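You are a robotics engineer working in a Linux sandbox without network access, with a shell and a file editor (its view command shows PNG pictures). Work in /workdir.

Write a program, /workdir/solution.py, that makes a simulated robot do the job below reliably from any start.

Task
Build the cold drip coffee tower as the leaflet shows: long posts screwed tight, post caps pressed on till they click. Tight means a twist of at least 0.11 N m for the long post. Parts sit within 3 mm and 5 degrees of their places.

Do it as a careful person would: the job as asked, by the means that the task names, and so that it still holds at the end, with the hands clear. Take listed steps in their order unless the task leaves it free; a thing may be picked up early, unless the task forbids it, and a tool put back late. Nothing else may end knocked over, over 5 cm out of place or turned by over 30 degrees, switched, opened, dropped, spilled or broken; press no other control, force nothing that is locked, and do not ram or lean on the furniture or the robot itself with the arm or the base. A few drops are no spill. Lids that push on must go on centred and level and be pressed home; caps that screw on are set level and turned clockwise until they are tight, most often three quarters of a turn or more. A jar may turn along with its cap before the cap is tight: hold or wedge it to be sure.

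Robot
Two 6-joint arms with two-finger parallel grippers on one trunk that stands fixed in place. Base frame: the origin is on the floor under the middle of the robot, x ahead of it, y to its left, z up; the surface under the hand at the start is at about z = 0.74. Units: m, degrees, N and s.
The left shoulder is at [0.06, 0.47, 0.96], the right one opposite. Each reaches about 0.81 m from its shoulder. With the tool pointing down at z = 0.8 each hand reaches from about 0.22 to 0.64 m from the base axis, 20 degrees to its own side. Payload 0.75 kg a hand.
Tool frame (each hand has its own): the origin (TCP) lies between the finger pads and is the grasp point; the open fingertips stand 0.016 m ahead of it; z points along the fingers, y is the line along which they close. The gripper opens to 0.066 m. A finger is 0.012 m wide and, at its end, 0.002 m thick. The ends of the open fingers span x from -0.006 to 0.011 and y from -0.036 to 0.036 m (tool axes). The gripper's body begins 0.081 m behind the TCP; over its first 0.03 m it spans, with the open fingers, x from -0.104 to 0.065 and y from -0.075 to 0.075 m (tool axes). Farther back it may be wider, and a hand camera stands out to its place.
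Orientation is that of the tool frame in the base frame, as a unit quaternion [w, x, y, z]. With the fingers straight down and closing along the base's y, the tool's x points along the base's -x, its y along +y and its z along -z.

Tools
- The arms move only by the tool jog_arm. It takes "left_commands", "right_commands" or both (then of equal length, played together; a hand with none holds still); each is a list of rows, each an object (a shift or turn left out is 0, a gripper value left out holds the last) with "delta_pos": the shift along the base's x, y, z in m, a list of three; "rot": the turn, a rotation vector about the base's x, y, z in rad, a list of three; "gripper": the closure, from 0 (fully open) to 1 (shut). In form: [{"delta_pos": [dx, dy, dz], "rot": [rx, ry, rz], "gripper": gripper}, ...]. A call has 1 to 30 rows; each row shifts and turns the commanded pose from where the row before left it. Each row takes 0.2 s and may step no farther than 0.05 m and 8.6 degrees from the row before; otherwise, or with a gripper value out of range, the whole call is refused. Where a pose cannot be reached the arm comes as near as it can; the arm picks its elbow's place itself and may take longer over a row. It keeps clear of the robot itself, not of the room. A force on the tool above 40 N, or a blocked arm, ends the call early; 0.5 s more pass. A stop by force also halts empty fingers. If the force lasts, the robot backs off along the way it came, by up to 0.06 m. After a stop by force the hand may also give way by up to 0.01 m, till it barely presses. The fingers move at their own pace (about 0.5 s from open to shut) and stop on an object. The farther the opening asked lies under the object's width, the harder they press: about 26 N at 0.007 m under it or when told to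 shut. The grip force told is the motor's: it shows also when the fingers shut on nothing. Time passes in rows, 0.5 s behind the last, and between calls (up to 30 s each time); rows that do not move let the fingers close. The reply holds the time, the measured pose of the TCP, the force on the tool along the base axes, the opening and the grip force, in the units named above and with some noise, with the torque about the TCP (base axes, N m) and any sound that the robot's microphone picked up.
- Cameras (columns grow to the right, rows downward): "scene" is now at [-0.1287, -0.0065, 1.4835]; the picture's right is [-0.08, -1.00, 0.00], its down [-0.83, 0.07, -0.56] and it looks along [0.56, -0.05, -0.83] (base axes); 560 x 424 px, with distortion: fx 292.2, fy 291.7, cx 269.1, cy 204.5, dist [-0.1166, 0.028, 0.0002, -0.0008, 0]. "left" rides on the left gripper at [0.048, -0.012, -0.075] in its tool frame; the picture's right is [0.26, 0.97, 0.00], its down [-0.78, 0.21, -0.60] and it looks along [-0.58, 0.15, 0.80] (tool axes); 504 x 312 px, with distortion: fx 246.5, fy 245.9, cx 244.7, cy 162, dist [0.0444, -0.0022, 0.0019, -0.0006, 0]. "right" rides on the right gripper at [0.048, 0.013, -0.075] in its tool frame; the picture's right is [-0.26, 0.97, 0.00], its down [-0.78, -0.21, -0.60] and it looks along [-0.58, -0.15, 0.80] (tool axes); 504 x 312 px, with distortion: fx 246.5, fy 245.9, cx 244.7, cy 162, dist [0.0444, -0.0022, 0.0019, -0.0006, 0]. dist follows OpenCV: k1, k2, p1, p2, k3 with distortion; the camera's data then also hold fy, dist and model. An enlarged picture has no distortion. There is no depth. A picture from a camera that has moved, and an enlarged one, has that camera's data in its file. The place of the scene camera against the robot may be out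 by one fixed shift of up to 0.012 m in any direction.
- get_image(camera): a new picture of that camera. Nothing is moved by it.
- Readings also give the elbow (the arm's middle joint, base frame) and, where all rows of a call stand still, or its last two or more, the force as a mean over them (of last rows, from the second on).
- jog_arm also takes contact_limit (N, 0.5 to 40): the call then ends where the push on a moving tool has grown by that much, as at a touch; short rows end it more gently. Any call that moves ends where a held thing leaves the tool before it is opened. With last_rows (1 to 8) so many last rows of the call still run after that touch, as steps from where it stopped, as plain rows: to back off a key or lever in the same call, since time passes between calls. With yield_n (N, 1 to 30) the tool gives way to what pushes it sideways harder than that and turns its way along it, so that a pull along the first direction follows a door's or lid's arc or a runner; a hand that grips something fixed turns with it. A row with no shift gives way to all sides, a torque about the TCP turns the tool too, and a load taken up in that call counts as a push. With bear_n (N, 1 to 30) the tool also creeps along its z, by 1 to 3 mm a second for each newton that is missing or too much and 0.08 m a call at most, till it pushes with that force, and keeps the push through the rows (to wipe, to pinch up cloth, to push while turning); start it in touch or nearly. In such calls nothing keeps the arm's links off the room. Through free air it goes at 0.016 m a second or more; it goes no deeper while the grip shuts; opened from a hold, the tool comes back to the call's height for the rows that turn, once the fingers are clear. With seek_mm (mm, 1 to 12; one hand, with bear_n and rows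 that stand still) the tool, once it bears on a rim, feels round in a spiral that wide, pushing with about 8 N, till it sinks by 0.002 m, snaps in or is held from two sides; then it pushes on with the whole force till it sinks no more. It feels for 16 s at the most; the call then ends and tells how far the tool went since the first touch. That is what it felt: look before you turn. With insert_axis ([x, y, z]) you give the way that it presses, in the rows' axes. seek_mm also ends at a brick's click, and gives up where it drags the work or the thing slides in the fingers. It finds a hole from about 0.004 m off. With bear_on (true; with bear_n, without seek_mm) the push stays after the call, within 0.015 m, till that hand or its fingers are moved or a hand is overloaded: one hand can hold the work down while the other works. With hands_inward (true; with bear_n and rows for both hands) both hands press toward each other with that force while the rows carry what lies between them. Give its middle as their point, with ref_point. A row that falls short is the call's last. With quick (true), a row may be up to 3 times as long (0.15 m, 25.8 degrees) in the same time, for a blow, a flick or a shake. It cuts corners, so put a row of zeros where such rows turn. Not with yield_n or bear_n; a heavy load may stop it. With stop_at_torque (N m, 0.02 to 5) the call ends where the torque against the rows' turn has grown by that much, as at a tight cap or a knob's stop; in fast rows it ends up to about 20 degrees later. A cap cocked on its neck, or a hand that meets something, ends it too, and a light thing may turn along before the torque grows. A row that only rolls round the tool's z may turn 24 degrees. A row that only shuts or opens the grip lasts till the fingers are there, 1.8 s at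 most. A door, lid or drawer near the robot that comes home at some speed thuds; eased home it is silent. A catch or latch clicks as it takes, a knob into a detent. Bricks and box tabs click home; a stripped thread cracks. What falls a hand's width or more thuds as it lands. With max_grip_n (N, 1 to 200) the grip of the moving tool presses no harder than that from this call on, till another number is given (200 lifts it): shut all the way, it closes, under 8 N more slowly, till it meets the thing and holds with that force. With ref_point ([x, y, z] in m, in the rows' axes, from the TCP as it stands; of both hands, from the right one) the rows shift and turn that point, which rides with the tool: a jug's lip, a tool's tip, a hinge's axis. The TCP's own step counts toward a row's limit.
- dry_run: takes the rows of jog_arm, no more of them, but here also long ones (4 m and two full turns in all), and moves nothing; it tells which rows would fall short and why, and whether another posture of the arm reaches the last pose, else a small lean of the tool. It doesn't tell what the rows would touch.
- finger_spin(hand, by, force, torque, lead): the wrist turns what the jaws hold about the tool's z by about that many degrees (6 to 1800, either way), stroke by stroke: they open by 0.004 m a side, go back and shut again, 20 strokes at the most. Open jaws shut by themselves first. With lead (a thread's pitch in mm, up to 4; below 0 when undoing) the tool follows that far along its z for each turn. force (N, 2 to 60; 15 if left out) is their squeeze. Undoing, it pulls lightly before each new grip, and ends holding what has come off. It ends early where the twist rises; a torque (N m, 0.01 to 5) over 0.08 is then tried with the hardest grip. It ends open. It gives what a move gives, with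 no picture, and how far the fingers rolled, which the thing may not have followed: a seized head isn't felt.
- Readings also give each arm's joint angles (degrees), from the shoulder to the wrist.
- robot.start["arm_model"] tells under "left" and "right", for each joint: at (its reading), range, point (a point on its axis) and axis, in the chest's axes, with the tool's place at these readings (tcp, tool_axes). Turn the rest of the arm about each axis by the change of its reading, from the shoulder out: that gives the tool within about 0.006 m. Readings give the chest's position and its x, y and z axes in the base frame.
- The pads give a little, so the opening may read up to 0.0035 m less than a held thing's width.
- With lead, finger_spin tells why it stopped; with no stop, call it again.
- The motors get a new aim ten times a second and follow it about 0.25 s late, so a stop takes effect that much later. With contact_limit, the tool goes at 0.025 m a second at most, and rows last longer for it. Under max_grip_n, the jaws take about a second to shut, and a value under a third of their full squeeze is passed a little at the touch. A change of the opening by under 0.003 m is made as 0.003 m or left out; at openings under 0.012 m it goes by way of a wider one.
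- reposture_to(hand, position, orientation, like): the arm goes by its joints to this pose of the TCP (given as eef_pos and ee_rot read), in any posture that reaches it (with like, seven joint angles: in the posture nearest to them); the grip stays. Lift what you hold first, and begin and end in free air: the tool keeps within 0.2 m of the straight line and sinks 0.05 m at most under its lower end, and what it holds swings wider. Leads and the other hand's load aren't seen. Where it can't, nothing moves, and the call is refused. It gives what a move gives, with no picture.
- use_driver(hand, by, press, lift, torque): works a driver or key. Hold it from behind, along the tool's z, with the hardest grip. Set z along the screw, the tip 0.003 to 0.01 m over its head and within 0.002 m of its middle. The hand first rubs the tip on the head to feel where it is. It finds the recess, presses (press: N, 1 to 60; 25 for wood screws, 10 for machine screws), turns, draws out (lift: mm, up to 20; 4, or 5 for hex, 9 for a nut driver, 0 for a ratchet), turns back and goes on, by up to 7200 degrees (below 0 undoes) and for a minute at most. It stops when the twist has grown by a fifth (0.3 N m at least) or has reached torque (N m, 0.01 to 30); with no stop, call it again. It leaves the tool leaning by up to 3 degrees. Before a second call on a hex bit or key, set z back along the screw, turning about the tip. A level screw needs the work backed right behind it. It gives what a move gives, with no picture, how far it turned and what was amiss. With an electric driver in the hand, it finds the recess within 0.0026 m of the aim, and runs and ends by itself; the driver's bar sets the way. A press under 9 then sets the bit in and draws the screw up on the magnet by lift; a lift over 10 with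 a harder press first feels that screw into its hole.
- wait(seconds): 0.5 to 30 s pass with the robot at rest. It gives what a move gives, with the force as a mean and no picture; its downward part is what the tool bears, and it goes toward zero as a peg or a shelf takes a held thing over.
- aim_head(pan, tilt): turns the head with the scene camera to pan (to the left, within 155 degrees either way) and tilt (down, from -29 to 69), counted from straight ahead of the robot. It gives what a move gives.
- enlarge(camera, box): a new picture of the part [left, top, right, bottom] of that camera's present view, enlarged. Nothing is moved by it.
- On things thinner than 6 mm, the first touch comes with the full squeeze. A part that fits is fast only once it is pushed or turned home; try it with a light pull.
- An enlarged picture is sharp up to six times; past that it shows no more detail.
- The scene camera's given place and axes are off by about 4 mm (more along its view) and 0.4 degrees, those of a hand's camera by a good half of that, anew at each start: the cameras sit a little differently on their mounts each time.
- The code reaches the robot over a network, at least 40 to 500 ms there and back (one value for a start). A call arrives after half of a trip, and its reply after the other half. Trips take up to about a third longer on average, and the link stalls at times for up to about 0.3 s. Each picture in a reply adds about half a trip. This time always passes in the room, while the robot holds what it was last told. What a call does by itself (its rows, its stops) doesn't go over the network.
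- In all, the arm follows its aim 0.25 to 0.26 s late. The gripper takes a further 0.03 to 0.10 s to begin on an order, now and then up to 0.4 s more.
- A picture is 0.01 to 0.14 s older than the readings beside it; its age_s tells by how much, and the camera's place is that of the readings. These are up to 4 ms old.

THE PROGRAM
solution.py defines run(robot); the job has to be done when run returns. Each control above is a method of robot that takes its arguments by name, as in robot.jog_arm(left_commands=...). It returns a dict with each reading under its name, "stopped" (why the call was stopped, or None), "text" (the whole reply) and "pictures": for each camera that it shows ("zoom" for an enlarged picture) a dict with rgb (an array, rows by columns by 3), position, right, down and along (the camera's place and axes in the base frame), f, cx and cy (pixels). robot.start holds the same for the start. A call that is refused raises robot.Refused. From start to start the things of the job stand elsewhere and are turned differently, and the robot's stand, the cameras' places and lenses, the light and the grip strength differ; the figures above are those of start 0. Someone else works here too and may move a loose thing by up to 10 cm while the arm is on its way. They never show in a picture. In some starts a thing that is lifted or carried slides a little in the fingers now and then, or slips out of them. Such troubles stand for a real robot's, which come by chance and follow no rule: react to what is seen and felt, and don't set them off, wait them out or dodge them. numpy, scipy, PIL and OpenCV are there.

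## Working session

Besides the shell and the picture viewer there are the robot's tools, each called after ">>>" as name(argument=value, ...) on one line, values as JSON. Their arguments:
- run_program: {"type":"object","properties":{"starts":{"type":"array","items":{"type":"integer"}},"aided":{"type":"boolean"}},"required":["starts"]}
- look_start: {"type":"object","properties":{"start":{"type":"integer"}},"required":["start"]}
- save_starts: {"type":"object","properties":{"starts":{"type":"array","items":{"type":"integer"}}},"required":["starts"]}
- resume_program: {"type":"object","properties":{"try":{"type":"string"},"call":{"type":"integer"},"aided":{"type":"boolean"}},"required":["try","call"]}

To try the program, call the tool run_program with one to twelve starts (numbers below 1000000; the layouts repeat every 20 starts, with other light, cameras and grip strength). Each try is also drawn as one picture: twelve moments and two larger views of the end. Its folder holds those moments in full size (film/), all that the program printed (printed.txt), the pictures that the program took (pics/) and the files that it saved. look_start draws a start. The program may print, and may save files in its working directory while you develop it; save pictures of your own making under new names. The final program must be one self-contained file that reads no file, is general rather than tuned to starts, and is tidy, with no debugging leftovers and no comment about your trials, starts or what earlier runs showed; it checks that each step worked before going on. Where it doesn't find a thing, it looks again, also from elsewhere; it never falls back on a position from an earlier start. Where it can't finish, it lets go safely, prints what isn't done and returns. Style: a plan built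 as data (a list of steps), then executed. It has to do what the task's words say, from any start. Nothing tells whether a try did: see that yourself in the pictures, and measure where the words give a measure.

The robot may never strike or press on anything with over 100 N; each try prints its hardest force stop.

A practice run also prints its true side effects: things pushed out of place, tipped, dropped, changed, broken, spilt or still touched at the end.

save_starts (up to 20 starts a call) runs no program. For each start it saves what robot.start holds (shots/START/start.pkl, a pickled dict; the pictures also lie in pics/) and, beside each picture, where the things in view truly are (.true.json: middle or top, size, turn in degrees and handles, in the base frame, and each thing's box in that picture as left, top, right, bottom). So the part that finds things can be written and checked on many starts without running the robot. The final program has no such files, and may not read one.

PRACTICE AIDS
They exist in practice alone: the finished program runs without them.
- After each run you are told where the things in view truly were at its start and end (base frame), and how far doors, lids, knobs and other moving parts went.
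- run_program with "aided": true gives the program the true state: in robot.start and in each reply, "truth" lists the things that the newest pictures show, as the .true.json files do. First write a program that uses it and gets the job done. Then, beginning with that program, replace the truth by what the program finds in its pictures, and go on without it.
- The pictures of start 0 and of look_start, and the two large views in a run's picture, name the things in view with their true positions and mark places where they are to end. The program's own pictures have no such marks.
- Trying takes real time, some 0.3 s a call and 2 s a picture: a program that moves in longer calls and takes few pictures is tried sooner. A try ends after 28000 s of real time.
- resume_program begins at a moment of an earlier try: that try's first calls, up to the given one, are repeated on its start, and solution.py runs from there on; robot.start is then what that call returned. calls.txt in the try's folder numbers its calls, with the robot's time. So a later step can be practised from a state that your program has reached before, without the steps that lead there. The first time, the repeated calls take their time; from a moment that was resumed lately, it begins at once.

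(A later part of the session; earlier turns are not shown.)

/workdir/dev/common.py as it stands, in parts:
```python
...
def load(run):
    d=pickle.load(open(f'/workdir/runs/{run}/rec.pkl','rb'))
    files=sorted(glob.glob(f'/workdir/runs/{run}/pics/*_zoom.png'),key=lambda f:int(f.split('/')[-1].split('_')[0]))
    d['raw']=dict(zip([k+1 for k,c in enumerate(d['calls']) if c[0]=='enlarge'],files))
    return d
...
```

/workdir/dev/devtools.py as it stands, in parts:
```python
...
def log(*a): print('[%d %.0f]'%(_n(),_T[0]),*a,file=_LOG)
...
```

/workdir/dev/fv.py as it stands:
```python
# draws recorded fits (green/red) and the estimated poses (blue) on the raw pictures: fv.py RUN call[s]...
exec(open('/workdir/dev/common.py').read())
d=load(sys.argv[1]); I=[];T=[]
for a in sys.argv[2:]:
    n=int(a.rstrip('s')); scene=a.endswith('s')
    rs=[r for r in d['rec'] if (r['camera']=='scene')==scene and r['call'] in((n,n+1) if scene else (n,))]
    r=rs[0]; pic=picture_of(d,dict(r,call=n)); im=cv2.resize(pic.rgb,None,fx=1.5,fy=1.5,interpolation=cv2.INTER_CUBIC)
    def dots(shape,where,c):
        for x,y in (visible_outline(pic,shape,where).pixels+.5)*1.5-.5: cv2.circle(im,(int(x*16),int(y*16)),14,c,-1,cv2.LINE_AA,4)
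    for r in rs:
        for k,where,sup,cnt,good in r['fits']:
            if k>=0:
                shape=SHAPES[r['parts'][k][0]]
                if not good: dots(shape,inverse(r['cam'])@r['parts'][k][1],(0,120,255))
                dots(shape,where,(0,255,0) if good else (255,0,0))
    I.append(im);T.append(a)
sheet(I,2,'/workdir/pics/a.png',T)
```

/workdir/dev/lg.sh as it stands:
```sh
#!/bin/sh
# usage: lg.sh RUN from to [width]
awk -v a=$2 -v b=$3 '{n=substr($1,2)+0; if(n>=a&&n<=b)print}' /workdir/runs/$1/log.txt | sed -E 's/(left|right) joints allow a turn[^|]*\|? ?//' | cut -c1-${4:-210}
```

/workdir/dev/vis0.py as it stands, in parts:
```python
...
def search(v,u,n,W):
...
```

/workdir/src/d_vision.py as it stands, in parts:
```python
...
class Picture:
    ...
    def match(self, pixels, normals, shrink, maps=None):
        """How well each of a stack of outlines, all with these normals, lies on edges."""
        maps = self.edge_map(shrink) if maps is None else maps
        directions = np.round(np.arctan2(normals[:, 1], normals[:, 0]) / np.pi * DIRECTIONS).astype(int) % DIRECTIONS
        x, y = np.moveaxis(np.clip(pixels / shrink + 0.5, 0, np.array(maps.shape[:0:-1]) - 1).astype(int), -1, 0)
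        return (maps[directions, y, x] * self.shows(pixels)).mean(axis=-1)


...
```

```bash
cd /workdir && sh dev/lg.sh 017_start23 590 640 190 | grep -v "CALL jog_arm {} $" | cut -c1-190; sh dev/lg.sh 017_start23 862 862 900 | head -3
```

```text
[590 930] look left 290 *shelf:0.99/161/1.0
[591 933]   move left 2 q [-29  27 104 -10  47 -35] dq [-0.11  0.07 -0.26  0.08  0.38 -0.46] dp [-0.2 -0.8  0.5] w -+---+ F [-7  4  5] 
[592 935]   move left 4 q [-29  32 104 -11  42 -34] dq [ 0.09 -0.03  0.3   0.04 -0.26  0.14] dp [-0.6  1.3 -0.9] w -++--+ F [ 0 -1  4] 
[593 935] look scene 1133 *shelf:0.98/162/0.8
[594 935] look left 250 *shelf:0.99/158/1.1
[595 938]   move left 4 q [-29  33 103 -11  41 -34] dq [-0.15  0.06 -0.42  0.13  0.4  -0.15] dp [ 0.7 -1.6  1.1] w -+---+ F [-6  4  5] 
[596 939]   move left 1 q [-29  33 104 -12  40 -34] dq [ 0.03  0.08  0.55 -0.34 -0.52  0.27] dp [-2.2  0.9 -2.5] w +++--+ F [ 3 -2  3] 
[597 941]   move left 1 q [-29  33 103 -11  41 -34] dq [ 0.08  0.08 -0.45 -0.11  0.23  0.27] dp [ 2.1 -0.9  1.1] w +--++- F [-3  1 -7] 
[599 942] look scene 1133 
[600 942] look left 250 *shelf:0.99/156/0.7
[600 942] look scene 1133 *shelf:0.99/151/1.4
[601 946]   move left 5 q [-29  31 103 -11  43 -34] dq [ 0.03  0.16  0.08 -0.01 -0.33  0.2 ] dp [ 0.3  0.3 -1.5] w +--++- F [  2  -1 -10] 
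[602 947]   move left 3 q [-29  29 103 -10  46 -35] dq [-0.01  0.19 -0.05  0.04 -0.08  0.12] dp [ 0.1  0.  -1.2] w +--++- F [ 1 -1 -9] 
[603 947] look scene 1132 
[604 947] look left 250 *shelf:0.99/156/2.5
[604 947] look scene 1132 *shelf:0.96/161/1.4
[604 947] picked [-0.07 -0.1  -0.06  1.82 -1.35  0.94] 0.0551 shelf true [0.423, 0.235, 0.787] tilt 8 yaw -166.0 est-true [ 6.6  1.3 -3.2] tilt 8.5
[605 954]   move left 19 q [-56  50  61   0  71  34] dq [ 0.2   0.8  -1.56 -0.19  1.37 -0.19] dp [ 1.8 -0.5  0.1] w -+-+-+ F [-9 14  3] 
[606 954] look scene 1238 
[607 954] look left 250 base:0.76/55/1.2 waterc:0.96/24/0.9 MOVED *shelf:0.84/158/5.5
[607 954] look scene 1238 *shelf:1.00/150/2.4
[608 958]   move left 6 q [-57  51  63   1  67  34] dq [-0.16 -0.62  0.19  0.13  0.2   0.07] dp [-0.8 -0.8  5. ] w -+++-- F [ 1 -2  8] 
[609 960]   move left 9 q [-57  51  63   1  65  34] dq [-0.05 -1.5   0.02 -0.46 -0.15  0.66] dp [ 1.3 -5.5 14.1] w ++---- F [-6  8 22] 
[609 960] SETBACK put on: upper shelf the shelf does not come down on the mat
[611 964]   move left 7 q [-57  49  63   0  68  35] dq [ 0.05  0.89 -0.02 -0.13 -0.33  0.12] dp [-0.6  1.  -8.4] w 0--0+0 F [ 2 -2 -8] 
[613 967] STEP put on: upper shelf cpu 78
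[614 972]   move left 20 q [ -2 -20 100   1 100   0] dq [-0.98  0.12 -1.34  0.28  0.38 -0.61] dp [ 2.5 -3.3  6.4] w +-+-+- F [9 0 5] 
[622 972] look scene 1400 mat:0.92/132/0.4 leafle:1.00/43/1.0 base:0.92/129/0.2 shelf:0.90/135/0.6 shortp:0.91/85/0.2 shortp:0.92/84/0.2 waterc:0.88/162/0.6 carafe:0.88/63/0.2 filter:0.98/12
[622 972] SURVEY lost [] tower 9 base [ 477 -142  763] | shelf [ 311  466 1103] | cap [ 316 -448  756] | cap [372  59 755] | water c [ 373 -137  782] | lid [ 464 -383  761]
[623 984]   move left 19 q [-46  49  63   1  69  74] dq [ 0.08 -0.09  0.85  0.16 -0.37 -0.65] dp [-1.2  3.1 -3.3] w -+-+-+ F [-10  11   2] 
[624 984] look scene 1176 
[625 984] look left 250 MOVED *shelf:0.96/152/3.6
[625 984] look scene 1176 *shelf:0.98/161/1.2
[626 988]   move left 6 q [-43  50  67 -11  62  83] dq [-0.21 -0.45  0.88  0.15 -0.44 -0.34] dp [-2.7  0.5  0. ] w +++--+ F [ 2 -2  3] 
[627 990]   move left 6 q [-42  51  66 -11  61  84] dq [ 0.05 -0.33  0.05 -0.11 -0.06  0.16] dp [ 0.9 -0.6  2.9] w ++---+ F [-11  10   6] 
[631 997]   move left 5 q [-41  47  65 -11  67  85] dq [ 0.08  0.57 -0.93 -0.21  0.24  0.65] dp [ 2.1 -1.9 -0.7] w +--++- F [10 -9 -5] 
[632 997] look scene 1176 *shelf:0.98/230/0.5
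[633 997] look left 314 *shelf:0.99/155/0.9 base:0.81/31/0.2 waterc:0.92/24/1.6
[634 1004]   move left 20 q [ -1 -20 100   1 101   0] dq [-0.48  0.55 -1.52  0.52  1.15 -0.06] dp [ 1.5 -0.3  5.5] w +-+++- F [8 0 5] 
[862 1319] DOUBT second cap 0.37179488 78
[862 1319] look scene 1400 mat:0.93/132/0.4 leafle:1.00/43/0.9 base:0.91/148/0.5 shelf:0.90/138/1.7 shelf:0.90/134/0.4 waterc:0.93/100/0.3 carafe:0.88/63/0.3 filter:0.97/77/0.3 stemfi:1.00/33/0.3 lid:0.90/197/1.0 cap:0.96/59/0.9 cap:0.98/65/0.6
[862 1319] SURVEY lost [] tower 13 base [ 476 -141  763] | lid [ 464 -383  761]
```

```bash
cd /workdir && sh dev/lg.sh 017_start23 585 588 260 | grep LEG; python3 dev/fv.py 017_start23 604 607 606s 625; python3 - <<'EOF'
import pickle
d=pickle.load(open('/workdir/runs/017_start23/rec.pkl','rb'))
for n in (605,606,608,609,610,611):
    c=d['calls'][n-1][2]
    print(n,[(t['name'][:10],t.get('centre'),t.get('tilt'),t.get('yaw')) for t in c.get('truth',[]) if 'shelf' in t['name'] or 'water' in t['name'] or 'base' in t['name']])
EOF
```

```text
[587 919] LEG shelf left RELAY cost 8.2 grasp lean 0 from [429. 236. 744.] [-29.  33. 103. -12.  40. -35.] to [366.  17. 746.] [-56.  53.  63.  -0.  64.  34.]
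605 [('drip tower', [0.47, -0.142, 0.765], 0, 91.0), ('tower shel', [0.359, 0.017, 0.79], 1, 90.0), ('tower shel', [0.47, -0.141, 0.866], 0, -89.0), ('water cup', [0.366, -0.137, 0.784], 0, 44.0)]
606 [('drip tower', [0.47, -0.142, 0.765], 0, 91.0), ('tower shel', [0.359, 0.017, 0.79], 1, 90.0), ('tower shel', [0.47, -0.141, 0.866], 0, -89.0), ('water cup', [0.366, -0.137, 0.784], 0, 44.0)]
608 [('drip tower', [0.47, -0.142, 0.765], 0, 91.0), ('tower shel', [0.358, 0.017, 0.768], 8, 90.0), ('tower shel', [0.47, -0.141, 0.866], 0, -89.0), ('water cup', [0.366, -0.137, 0.784], 0, 44.0)]
609 [('drip tower', [0.47, -0.142, 0.765], 0, 91.0), ('tower shel', [0.36, 0.012, 0.767], 8, 90.0), ('tower shel', [0.47, -0.141, 0.866], 0, -89.0), ('water cup', [0.366, -0.137, 0.784], 0, 44.0)]
610 [('drip tower', [0.47, -0.142, 0.765], 0, 91.0), ('tower shel', [0.36, 0.012, 0.767], 8, 89.0), ('tower shel', [0.47, -0.141, 0.866], 0, -89.0), ('water cup', [0.366, -0.137, 0.784], 0, 44.0)]
611 [('drip tower', [0.47, -0.142, 0.765], 0, 91.0), ('tower shel', [0.359, 0.013, 0.793], 9, 89.0), ('tower shel', [0.47, -0.141, 0.866], 0, -89.0), ('water cup', [0.366, -0.137, 0.784], 0, 44.0)]
```

View /workdir/pics/a.png

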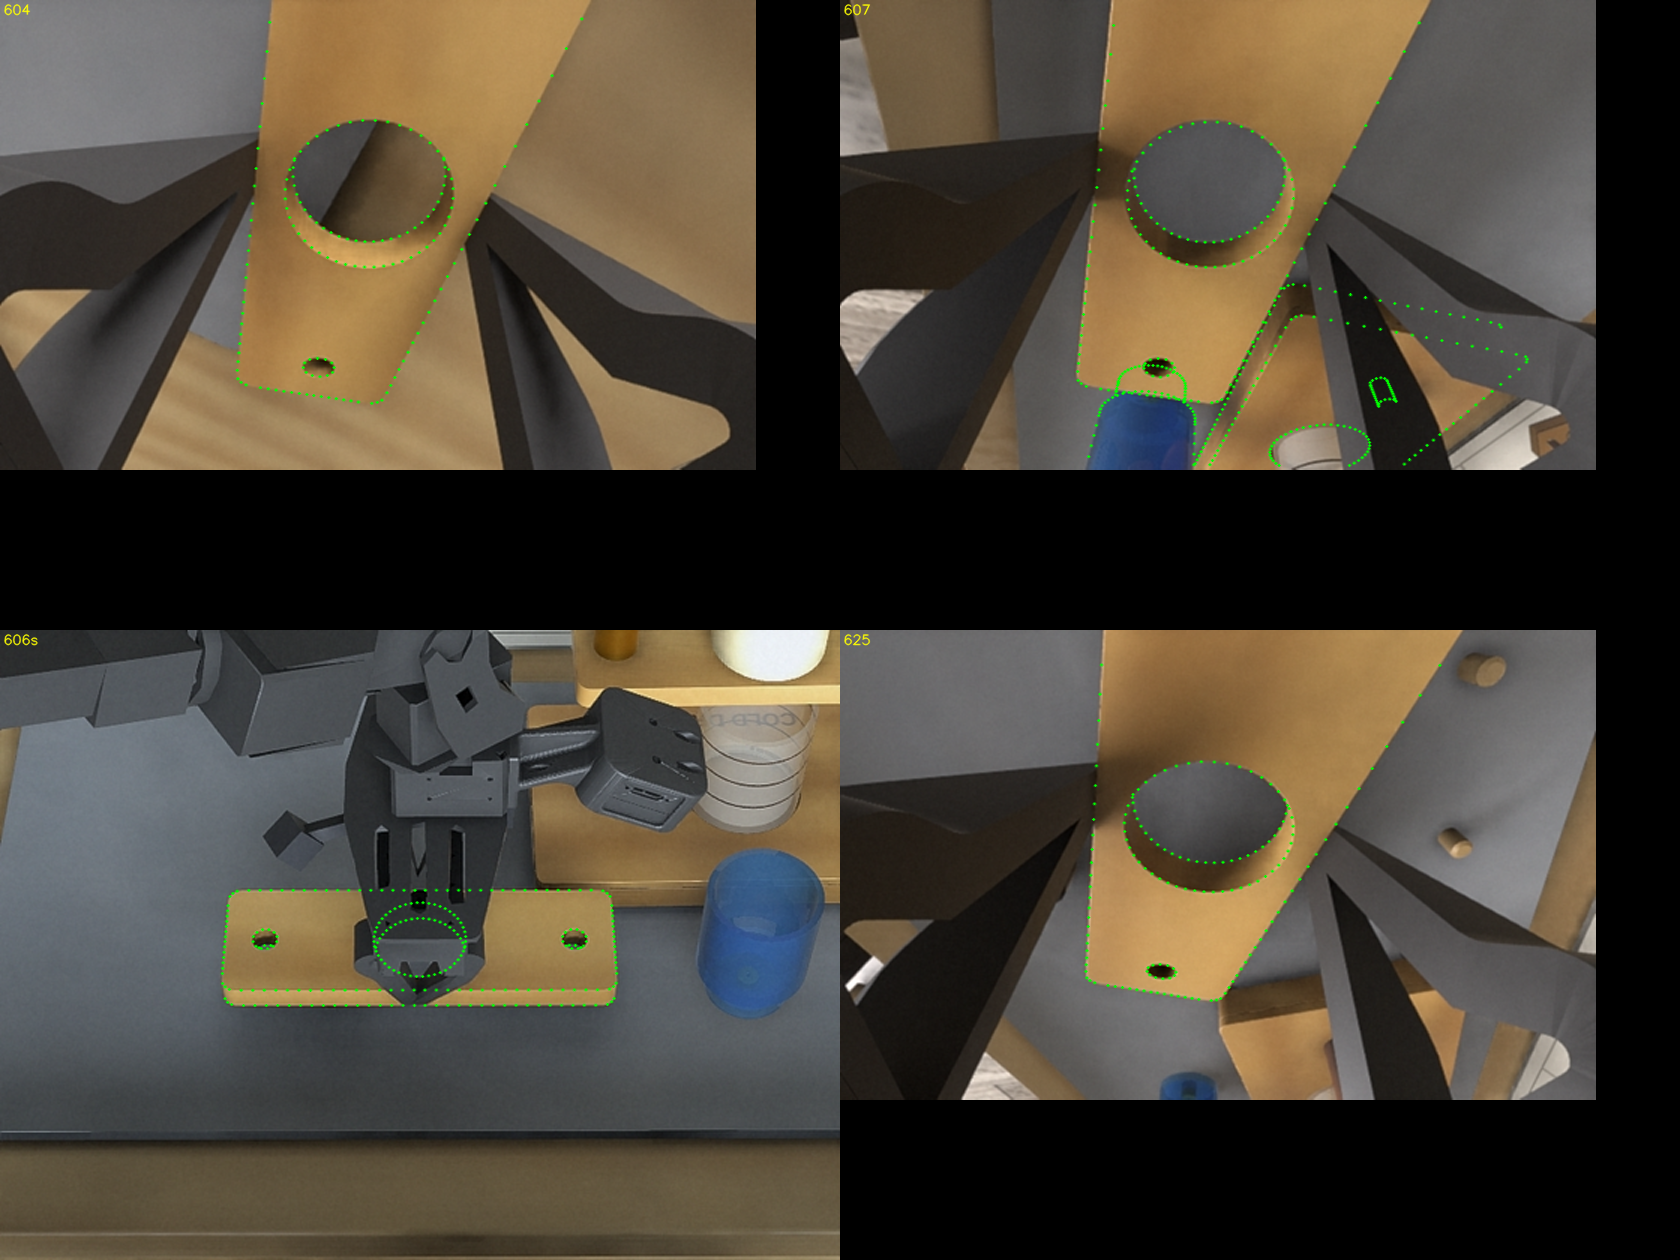

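```bash
cd /workdir && f(){ sh dev/lg.sh $1 $2 $3 175 | grep -v "CALL jog_arm {} $"; echo; }; f 017_start23 70 90;  f 017_start25 840 858
```

```text
[70 133] look right 518 filter:0.92/69/1.2 longpo:0.94/17/0.2 MOVED *longpo:0.99/78/1.6
[70 133] look scene 1238 *longpo:0.88/75/1.2
[70 133] picked [-1.34 -0.17  0.28 -0.62 -2.74  7.64] 0.0184 long post true [0.52, 0.03, 0.833] tilt 1 yaw -94.0 est-true [ 6.7 -0.3 -2.3] tilt 0.9
[71 138]   move right 12 q [30 51 52 41 82 86] dq [ 0.13  0.56 -1.48  0.56  1.02  1.25] dp [-0.3  3.4  3.6] w -+++-- F [4 2 4] 
[72 138] look scene 1136 *base:0.88/250/0.6
[73 138] look right 277 *base:1.00/33/1.6 waterc:0.95/66/0.6 carafe:0.78/77/1.9 *longpo:0.95/78/2.6
[73 138] look scene 1136 *longpo:0.97/88/1.1
[74 141]   move right 5 q [29 51 54 41 80 83] dq [-0.13 -0.01  0.17 -0.01  0.07 -0.14] dp [ 0.1 -1.4 -0.8] w -++--- F [6 3 3] 
[75 141] look scene 1138 *base:0.92/238/0.4
[76 141] look right 274 *base:0.97/37/0.7 waterc:0.94/82/1.1 carafe:0.67/54/1.7 *longpo:0.96/75/4.6
[76 141] look scene 1138 *longpo:0.98/89/1.1
[77 144]   move right 2 q [29 51 54 41 79 83] dq [-0.07 -0.13  0.17 -0.05 -0.12  0.16] dp [ 0.5 -0.7  0.2] w ++++-- F [-4 -3  2] 
[78 146]   move right 2 q [30 51 54 41 79 83] dq [-0.01  0.04  0.02 -0.04  0.07 -0.01] dp [-0.3 -0.4 -0.6] w ++++-- F [-10  -6   2] 
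[79 147]   move right 1 q [30 52 54 41 79 83] dq [-0.    0.22 -0.19 -0.05  0.09  0.02] dp [ 0.1 -0.1 -1.3] w ++++-- F [ 0 -1  2] 
[79 147] aligned [-0.01  0.12  0.04 -0.1  -0.17  9.7 ]
[80 149]   move right 5 q [30 52 54 41 78 83] dq [ 0.01 -0.38 -0.54  0.04  0.55  0.56] dp [0.6 0.9 6.7] w ++++-- F [ 2 -1  6] 
[80 149] stage 1 [ 0.11 -0.18 -0.1   1.44  0.38  7.21]
[81 155]   move right 25 q [30 52 55 41 79 82] dq [ 0.54 -0.1   0.1   0.23  0.37 -0.33] dp [-5.3  3.9  1.1] w +++-+- F [-3 -1  3] 
[81 155] wiggled [-0.01  0.81  1.08 -4.58  5.81  1.03]
[82 158]   move right 5 q [30 52 55 42 78 82] dq [ 0.38 -0.57  0.13  0.25  1.16  0.52] dp [-6.   2.2  6. ] w -+++-- F [ 0 -3  9] 
[82 158] stage -5 [ 0.64  0.63  0.61 -3.64  6.66  0.99]
[84 159] look scene 1126 MOVED *base:0.87/215/1.2
[85 159] look right 273 *base:0.98/45/1.2 waterc:0.95/62/1.3 carafe:0.77/48/4.0 *longpo:0.97/76/3.9
[85 159] look scene 1126 *longpo:0.93/90/1.5
[85 159] down [ 0.45  0.58 -1.22 -0.17  0.82  1.11]
[89 167]   move right 9 q [25 49 48 40 90 85] dq [ 0.1   0.4  -1.7   0.09  0.93  0.72] dp [1.3 1.9 5. ] w ----++ F [ 1  0 -7] 
[90 167] look scene 1139 *base:0.87/217/0.5 *longpo:0.93/98/0.1

[840 1047] look right 274 *shelf:0.95/39/1.1 cap:0.92/66/1.6 cap:0.94/26/1.0 *waterc:0.90/150/4.0
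[840 1047] look scene 1442 *waterc:0.92/70/4.0
[841 1049]   move right 4 q [50 37 44 -2 79 -2] dq [ 0.06  0.47 -0.24 -0.    0.22  0.26] dp [-0.2  0.7 -3.7] w +-++-+ F [19 22  5] 
[842 1049] look scene 1443 *shelf:0.94/163/0.4 *base:1.00/105/0.4
[843 1049] look right 273 *shelf:0.98/42/0.8 cap:1.00/29/1.0 cap:0.97/52/1.4 *waterc:0.90/150/1.9
[843 1049] look scene 1443 *waterc:0.88/78/4.0
[844 1052]   move right 1 q [50 37 45 -2 77 -2] dq [ 0.06 -0.2   0.34  0.16 -0.29 -0.29] dp [-0.9  0.7  0.3] w --++-- F [18 23  7] 
[845 1053]   move right 2 q [50 37 46 -2 77 -2] dq [-0.13 -0.16  0.04  0.07  0.   -0.19] dp [ 0.6 -0.9  1.4] w --+--+ F [18 20  6] 
[846 1054]   move right 1 q [50 37 46 -2 77 -2] dq [-0.02 -0.1   0.63 -0.45 -0.34  0.49] dp [ 0.9 -1.6 -2.5] w +++--+ F [3 3 2] 
[847 1055]   move right 1 q [50 37 45 -2 78 -2] dq [ 0.04  0.18 -1.33 -0.01  1.05  0.11] dp [-0.2  0.3  5.4] w ++-++- F [4 2 4] 
[848 1056]   move right 1 q [50 37 46 -1 77 -2] dq [ 0.03  0.07  0.13  0.54 -0.27 -0.15] dp [-1.3  1.9 -1.2] w +-++-- F [16 18  6] 
[848 1056] aligned [-0.03  0.5   0.24 -2.82  0.07 21.34]
[849 1058]   move right 5 q [50 35 49 -2 74 -2] dq [ 0.14 -1.02  0.23  0.19 -0.3  -0.03] dp [-2.   1.   9.4] w +-+--+ F [14 17 10] 
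[849 1058] stage 12 [ 1.03  0.42  0.2  -2.41 -0.02 21.39]
[850 1064]   move right 25 q [50 37 47 -2 76 -2] dq [-0.01 -0.16  0.49 -0.37 -0.54 -0.06] dp [ 1.2 -0.6 -0.8] w ++--++ F [7 7 5] 
[850 1064] wiggled [-0.72 -0.52 -0.    1.84 -0.98 12.64]
[851 1066]   move right 9 q [50 35 53 -2 71 -2] dq [ 0.01 -0.82  0.26 -0.37 -0.14 -0.13] dp [ 0.3 -1.3  7. ] w +-++-+ F [13 16  8] 
[851 1066] stage -5 [ 0.78 -0.25  0.12  1.55  0.23  1.94]
[852 1072]   move right 25 q [50 36 52 -2 72 -2] dq [-0.11 -0.87  0.4  -0.1  -0.88 -0.08] dp [ 1.8 -0.1  7.5] w ++-+++ F [0 0 4] 
[852 1072] wiggled [ 0.35 -0.02 -0.04  1.32  0.67  1.47]
[854 1073] look scene 1446 *base:0.99/121/0.2 *shelf:0.96/132/1.8
[855 1073] look right 258 *shelf:1.00/49/1.1 cap:0.93/66/1.2 MOVED *waterc:0.86/116/0.7
[855 1073] look scene 1446 MOVED *waterc:0.67/46/1.9
[855 1073] down [ -5.15  -1.65   0.09   1.42  -3.25 -10.03]
[856 1078]   move right 13 q [50 36 44 -2 78 -3] dq [ 0.06 -0.7   1.21 -0.02 -0.71 -0.3 ] dp [-1.3 -0.7  0.4] w 0+-0++ F [-14 -16  -8] 
[857 1079]   move right 2 q [49 30 55 -2 68 -2] dq [ 0.05  0.27  0.26 -0.15 -0.36  0.42] dp [ 0.4  0.6 -4. ] w --++-+ F [16 20  5] 
[858 1079] look scene 1428 *shelf:0.96/165/2.3 MOVED *base:0.98/104/0.8
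```

```bash
cd /workdir && f(){ sh dev/lg.sh $1 $2 $3 175 | grep -v "CALL jog_arm {} $" | grep -v " move "; echo; }; f 017_start25 858 882; python3 dev/fv.py 017_start25 843 855 854s 859; for s in 22 23 25 26 27 28; do grep "\] down" runs/017_start$s/log.txt | python3 -c "
import sys,re,numpy as np
for l in sys.stdin:
    v=np.array([float(x) for x in re.search(r'down \[(.*?)\]',l)[1].split()])
    if np.hypot(*v[3:5])>1.8 or abs(v[5])>1.8 or np.hypot(*v[:2])>2.5: print($s,l.strip())"; done
```

```text
[858 1079] look scene 1428 *shelf:0.96/165/2.3 MOVED *base:0.98/104/0.8
[859 1079] look right 276 !*shelf:1.00/32/3.8 cap:0.94/65/1.6 !cap:0.53/44/1.8 MOVED *waterc:0.87/147/2.0
[859 1079] look scene 1428 MOVED *waterc:0.91/67/2.2
[861 1083] aligned [-0.16 -0.05 -0.17 -0.36 -0.04 20.12]
[862 1085] stage 12 [-0.49  0.03 -0.21  0.45 -0.55 11.85]
[863 1088] stage -5 [ 0.41  0.16  0.15  0.88 -0.39  1.1 ]
[865 1089] look scene 1446 *base:0.99/122/1.6 *shelf:0.96/134/1.5
[866 1089] look right 261 *shelf:0.98/49/1.6 cap:0.97/66/1.1 MOVED *waterc:0.89/133/2.0
[866 1089] look scene 1446 *waterc:0.80/45/0.7
[866 1089] down [-1.72  1.78  0.15  0.11 -0.84  1.44]
[871 1095] look scene 1446 *base:0.99/121/1.2 *shelf:0.96/135/2.8 *waterc:0.91/77/2.0
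[872 1095] look right 334 *shelf:0.99/55/1.0 *waterc:0.95/116/1.4 cap:1.00/29/0.7 cap:0.95/66/1.0
[872 1095] SEATED? water cup [ 0.26 -0.29  0.35] 0.5 water cup true [0.451, -0.027, 0.97] tilt 0 yaw 55.0 est-true [-3.8  2.3  5.3] tilt 0.5
[872 1095] STEP put on: lid cpu 110
[881 1100] look scene 1400 mat:0.90/131/0.3 leafle:1.00/36/0.7 base:1.00/146/1.0 shelf:0.98/134/1.4 shelf:0.99/131/0.5 waterc:0.91/114/0.3 carafe:0.90/59/0.1 filter:0.95/71/0.
[881 1100] SURVEY lost [] tower 13 base [449 -26 769] | lid [ 344 -278  767]
[881 1100] SEATED? lid [ 198.94 -186.62 -251.34] 0.3 lid true [0.347, -0.278, 0.762] tilt 0 yaw -39.0 est-true [-3.4  0.4  4.6] tilt 0.3
[881 1100] LEG lid right  cost 2.9 grasp lean 40 from [ 344. -278.  753.] [33. 43. 88.  2. 88.  2.] to [ 447.  -25. 1004.] [ 38.  32.  57.  35.  71. 117.]

23 [677 1064] down [-0.2  -0.16  0.03  0.62  0.36  2.02]
23 [847 1306] down [-0.23  0.09 -0.06  1.26 -1.66  0.46]
25 [88 141] down [ 0.6  -0.31  0.7   0.45  0.7   2.11]
25 [434 592] down [-0.03  0.81 -0.25 -0.51  0.55  2.07]
25 [855 1073] down [ -5.15  -1.65   0.09   1.42  -3.25 -10.03]
25 [912 1140] down [ 0.02  0.61  0.11 -2.39 -1.62  0.01]
27 [923 1170] down [ 0.69 -0.15 -0.21  0.73  1.87  0.52]
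28 [85 126] down [ 0.18  0.06 -0.01 -0.01 -0.08  2.98]
28 [318 425] down [-0.32 -0.06 -0.03  2.15 -4.31  8.81]
28 [735 875] down [-0.32 -0.15 -0.07  1.4  -2.29  3.08]
28 [748 888] down [-0.58 -0.21 -0.3   1.74 -1.66 -0.23]
```

View /workdir/pics/a.png

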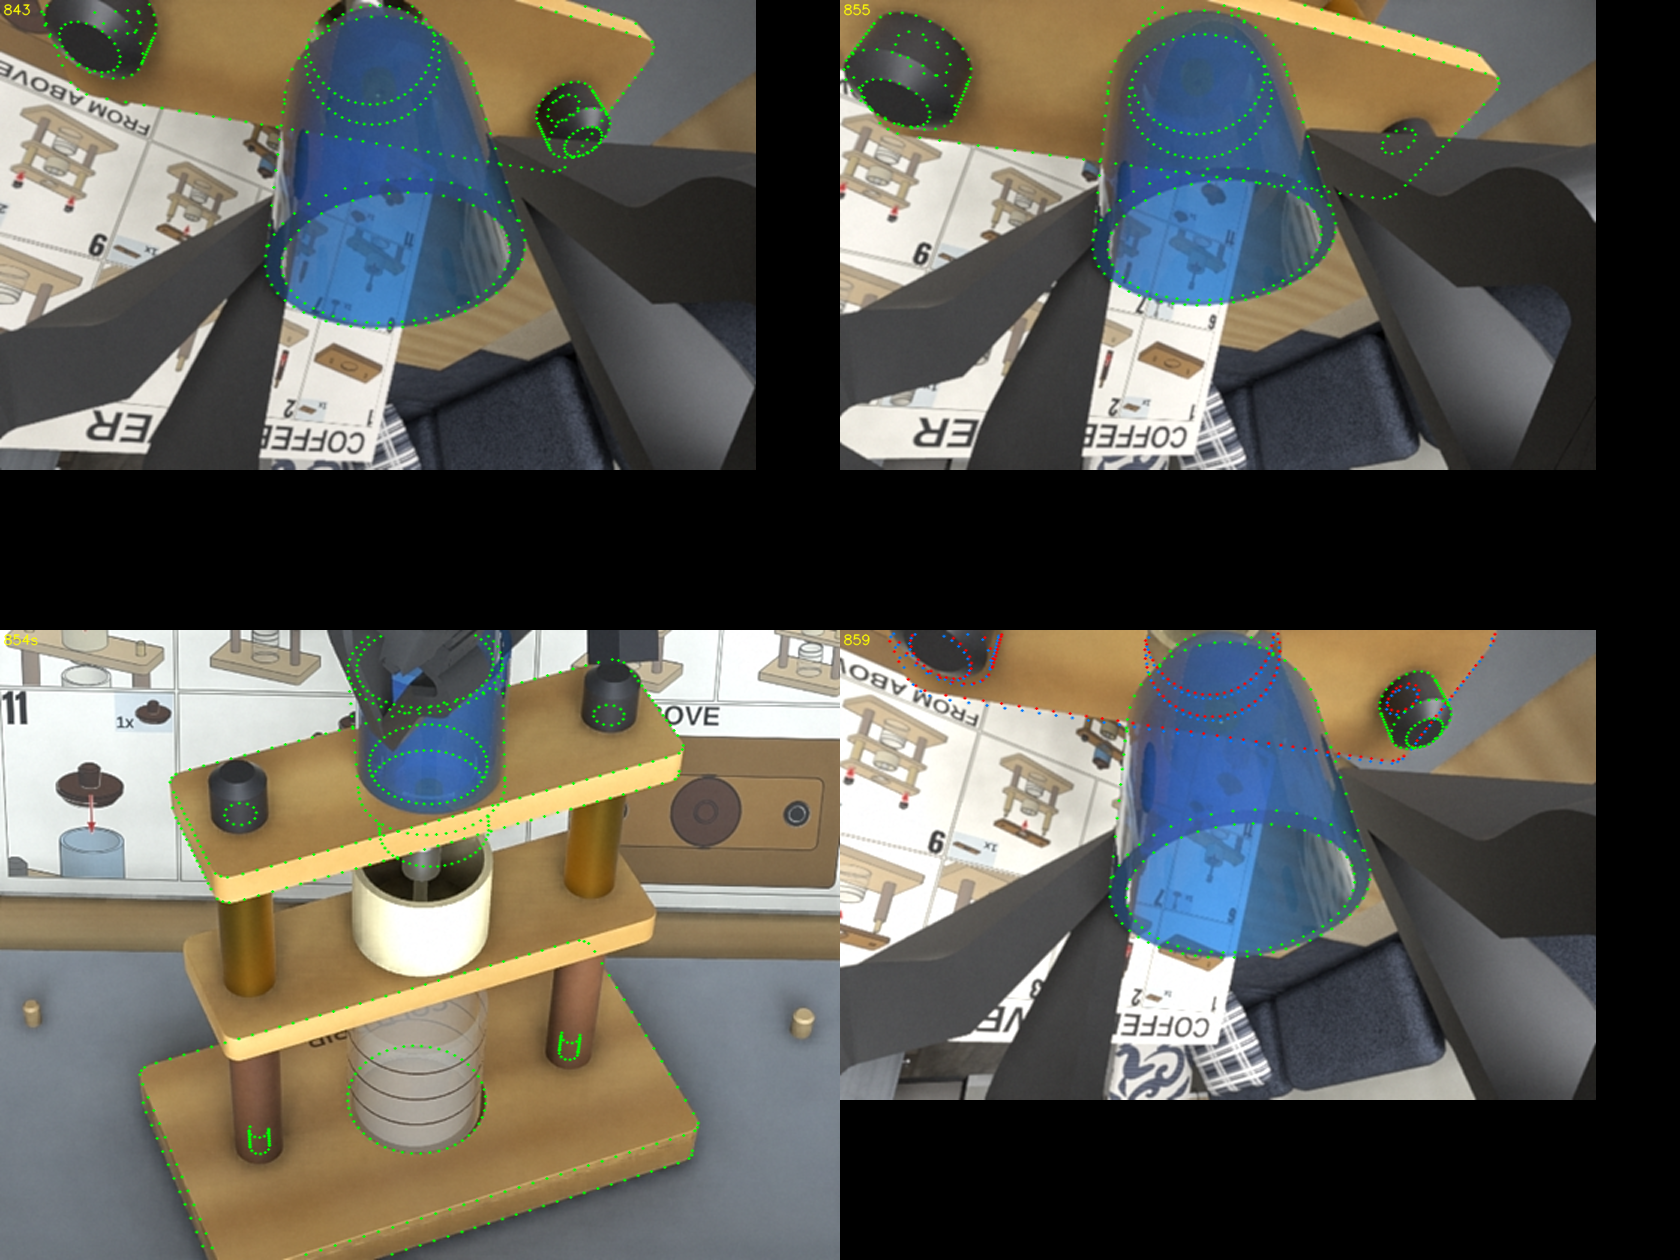

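```bash
cd /workdir && f(){ sh dev/lg.sh $1 $2 $3 175 | grep -v "CALL jog_arm {} $" | grep -v " move "; echo; }; f 017_start28 304 330; f 017_start28 724 749; python3 dev/fv.py 017_start28 318 317s 735 734s
```

```text
[305 414] look scene 1180 *base:1.00/144/0.3
[306 414] look left 250 shortp:0.90/71/1.3 *base:0.97/36/0.7 *carafe:0.93/135/3.2
[306 414] look scene 1180 *carafe:0.90/64/3.4
[308 416] look scene 1168 *base:1.00/132/0.4
[309 416] look left 250 *base:1.00/29/0.7 shortp:0.92/65/0.4 *carafe:0.94/135/1.5
[309 416] look scene 1168 *carafe:0.95/65/2.6
[314 422] aligned [ 0.14  0.14 -0.07 -2.19  0.44  5.53]
[315 424] stage -5 [-0.2  -0.12  0.06  1.73 -1.01  0.63]
[317 425] look scene 1181 *base:1.00/140/0.2
[318 425] look left 250 *base:0.98/40/1.2 shortp:0.91/56/0.5 MOVED *carafe:0.90/135/0.5
[318 425] look scene 1181 *carafe:0.95/61/2.9
[318 425] down [-0.32 -0.06 -0.03  2.15 -4.31  8.81]
[321 428] look scene 1181 *base:1.00/129/0.4
[322 428] look left 250 *base:1.00/28/0.6 shortp:0.92/61/0.5 *carafe:0.92/116/4.9
[322 428] look scene 1181 *carafe:0.97/47/2.4
[327 435] aligned [ 0.09  0.13  0.39 -0.47  0.57  6.49]
[328 437] stage -5 [-0.6  -0.28 -0.04  0.55 -1.36  1.04]
[330 438] look scene 1181 *base:1.00/134/0.2

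[724 866] look scene 1163 *base:1.00/126/0.7 *shortp:0.90/42/0.6
[725 866] look right 341 waterc:0.98/150/1.2 stemfi:0.97/64/0.8 shelf:1.00/40/0.4 *cap:0.90/78/4.1
[725 866] look scene 1163 *cap:0.92/36/2.0
[727 868] look scene 1176 *base:1.00/126/0.5 *shortp:0.94/32/1.0
[728 868] look right 341 waterc:0.99/137/1.3 shelf:1.00/31/1.5 stemfi:0.86/22/0.5 MOVED *cap:0.98/78/2.3
[728 868] look scene 1176 *cap:0.94/36/0.6
[731 872] aligned [-0.24 -0.    0.08  0.3   0.   12.68]
[732 874] stage -5 [-0.18 -0.27  0.03  1.5  -1.39 -0.25]
[734 875] look scene 1178 *base:1.00/127/0.5
[735 875] look right 343 waterc:0.92/117/0.9 shelf:1.00/36/1.5 *cap:0.97/78/0.6
[735 875] look scene 1178 *cap:0.97/36/0.9
[735 875] down [-0.32 -0.15 -0.07  1.4  -2.29  3.08]
[738 879] look scene 1176 *base:1.00/127/0.6 *shortp:0.93/14/0.5
[739 879] look right 343 waterc:0.97/123/0.8 !shelf:0.58/31/2.0 *cap:0.98/78/1.0
[739 879] look scene 1176 *cap:0.89/36/0.6
[744 885] aligned [-0.09 -0.11 -0.01  0.16 -0.45 12.09]
[745 887] stage -5 [-0.57 -0.19 -0.14  1.66 -1.98 -0.62]
[747 888] look scene 1165 *base:1.00/127/0.5
[748 888] look right 343 waterc:0.92/114/0.9 shelf:1.00/33/0.4 *cap:0.95/78/2.5
[748 888] look scene 1165 *cap:0.88/37/1.2
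[748 888] down [-0.58 -0.21 -0.3   1.74 -1.66 -0.23]
```

View /workdir/pics/a.png

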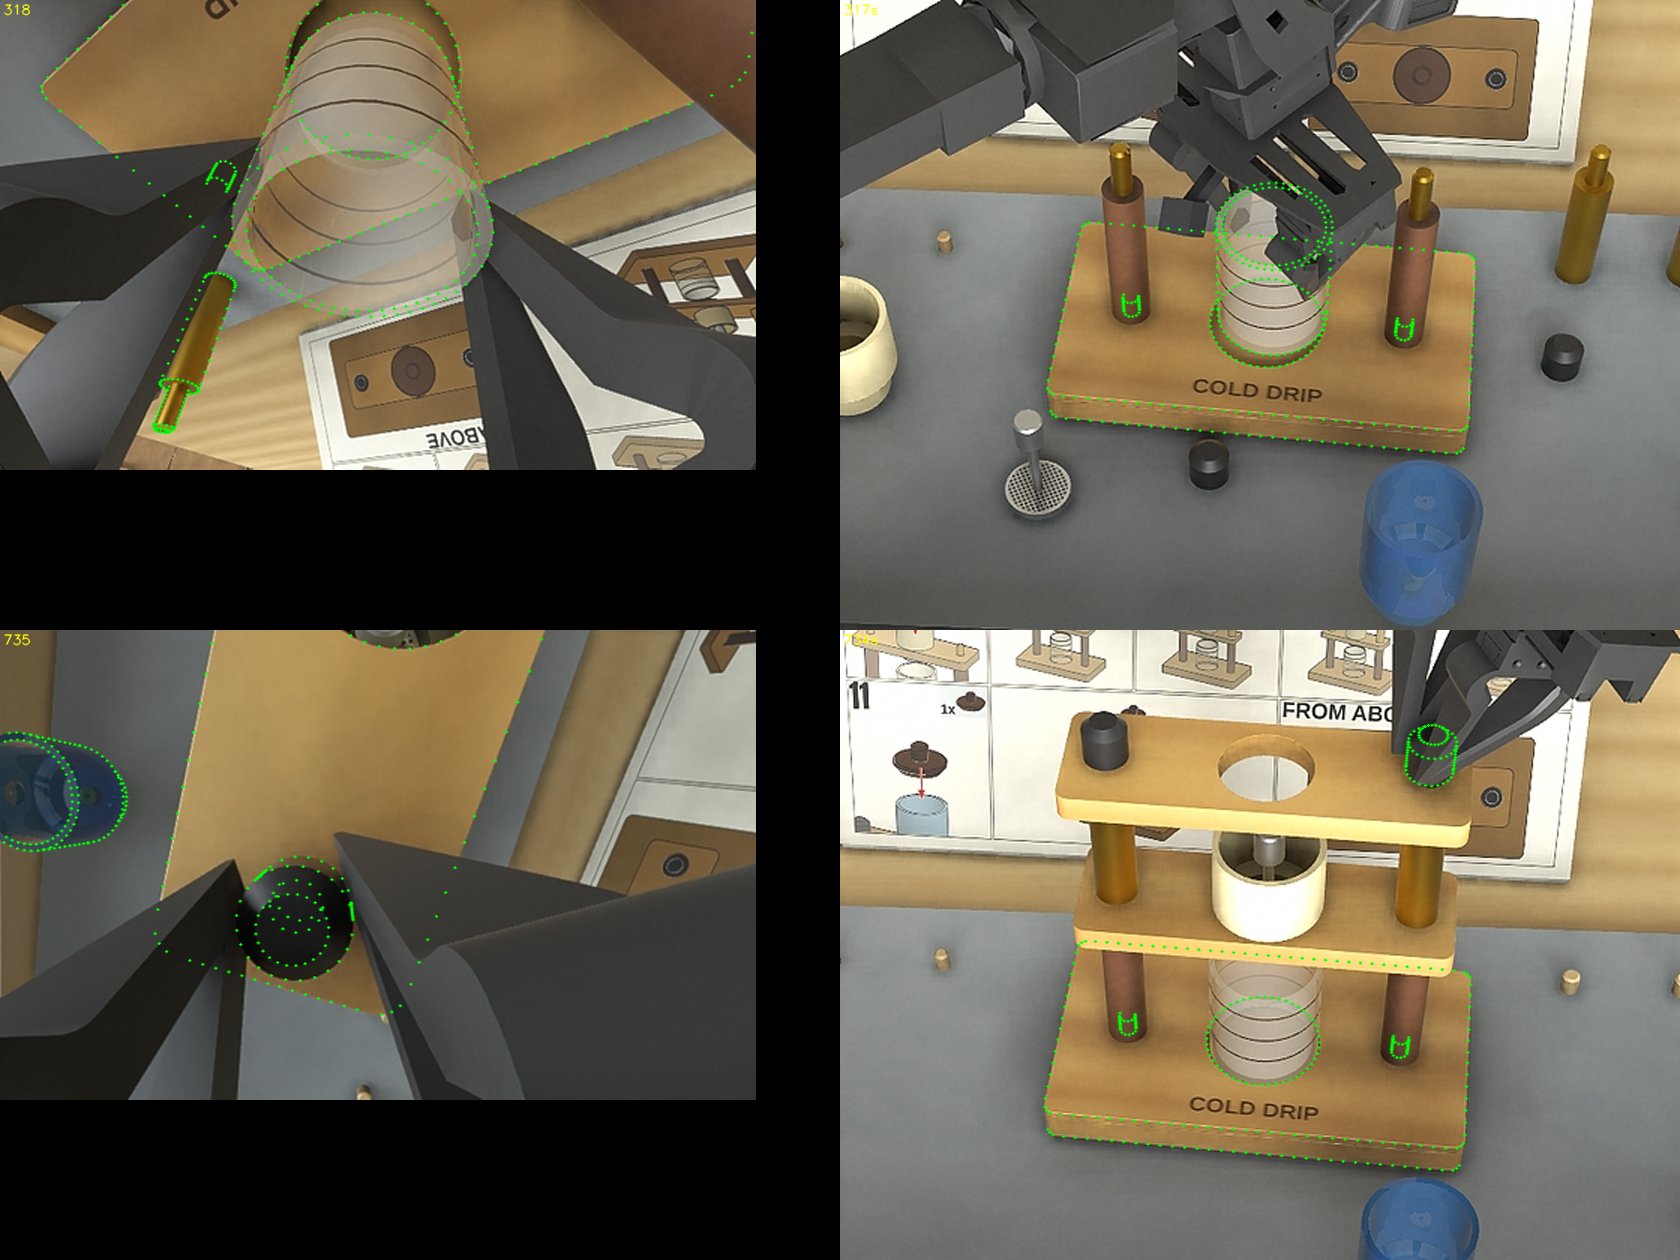

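```bash
cd /workdir && cat > dev/t20.py <<'EOF'
import pickle,re,sys,glob,numpy as np
np.set_printoptions(precision=1,suppress=True,linewidth=200)
for run in sorted(glob.glob('runs/%s_*'%sys.argv[1])):
    C=pickle.load(open(run+'/rec.pkl','rb'))['calls']; out=[]
    for l in open(run+'/log.txt'):
        m=re.match(r'\[(\d+) \d+\] down',l)
        if not m: continue
        n=int(m[1])-1
        J=[k for k in range(n-6,n+6) if k<len(C) and C[k][0]=='jog_arm']
        a,b=[k for k in J if k<n][-2:]; after=[k for k in J if k>n]
        side=next(k for k in C[b][1] if 'commands' in k)[:-9]
        P=lambda k:np.array(C[k][2][side+'_eef_pos'])*1e3
        op=next((k for k in after if 'gripper' in list(C[k][1].values())[0][0]),None)
        d=P(b)-P(a); e=P(op)-P(b) if op else np.zeros(3)
        out.append('%s%.0f/%.0f,%.0f/%.0f'%(side[0],d[2],np.hypot(*d[:2]),e[2],np.hypot(*e[:2])))
    print(run[5:],' '.join(out))
EOF
python3 dev/t20.py 017
```

```text
017_start22 l-0/0,0/0 r-0/0,1/1 l1/0,0/1 l-0/0,0/0 l-0/0,0/0 l0/0,0/1 r2/0,3/1 r0/0,1/0 r0/1,1/0 l-0/0,0/0 r0/0,0/1 l0/0,0/1 r0/0,1/0
017_start23 r-0/0,0/0 r0/0,0/1 r-0/0,0/0 r0/1,1/0 r-0/0,0/1 r-0/0,-1/1 r0/0,-2/1 r-0/0,0/1 r2/0,3/1 r0/0,0/1 r0/0,0/0 r0/1,2/3 r0/0,1/0
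017_start25 l1/1,7/1 l0/1,1/0 l0/1,-0/1 l0/1,1/0 l0/0,0/1 r0/0,0/0 r0/0,0/0 r0/0,0/0 r0/0,0/0 r0/0,1/0 l0/0,0/1 r0/0,0/0 r0/0,-1/1 r0/0,1/0
017_start26 r0/0,0/0 r0/0,-0/1 r0/0,0/2 r0/0,-1/1 r0/0,0/0 r0/0,0/1 r0/0,1/1 r0/0,0/1 r-0/1,1/1 r0/0,0/1 r0/0,0/0 r0/0,0/0 r0/0,0/0
017_start27 r0/0,0/0 l0/2,0/1 r0/0,1/0 r0/0,0/0 r0/0,0/0 r0/0,0/0 r0/0,1/0 r0/0,1/0 r0/0,0/0 r0/0,0/0 r1/0,1/1 r0/0,-1/0 r0/0,-0/1
017_start28 l1/0,3/1 l0/0,0/0 l7/3,0/0 l0/0,-2/2 r0/0,1/1 l1/0,4/1 r0/0,0/0 r0/0,0/0 r0/0,0/0 l0/0,-1/1 r0/0,-0/1 r3/1,0/0 r0/0,0/0 l0/0,5/1 r0/0,0/1
```

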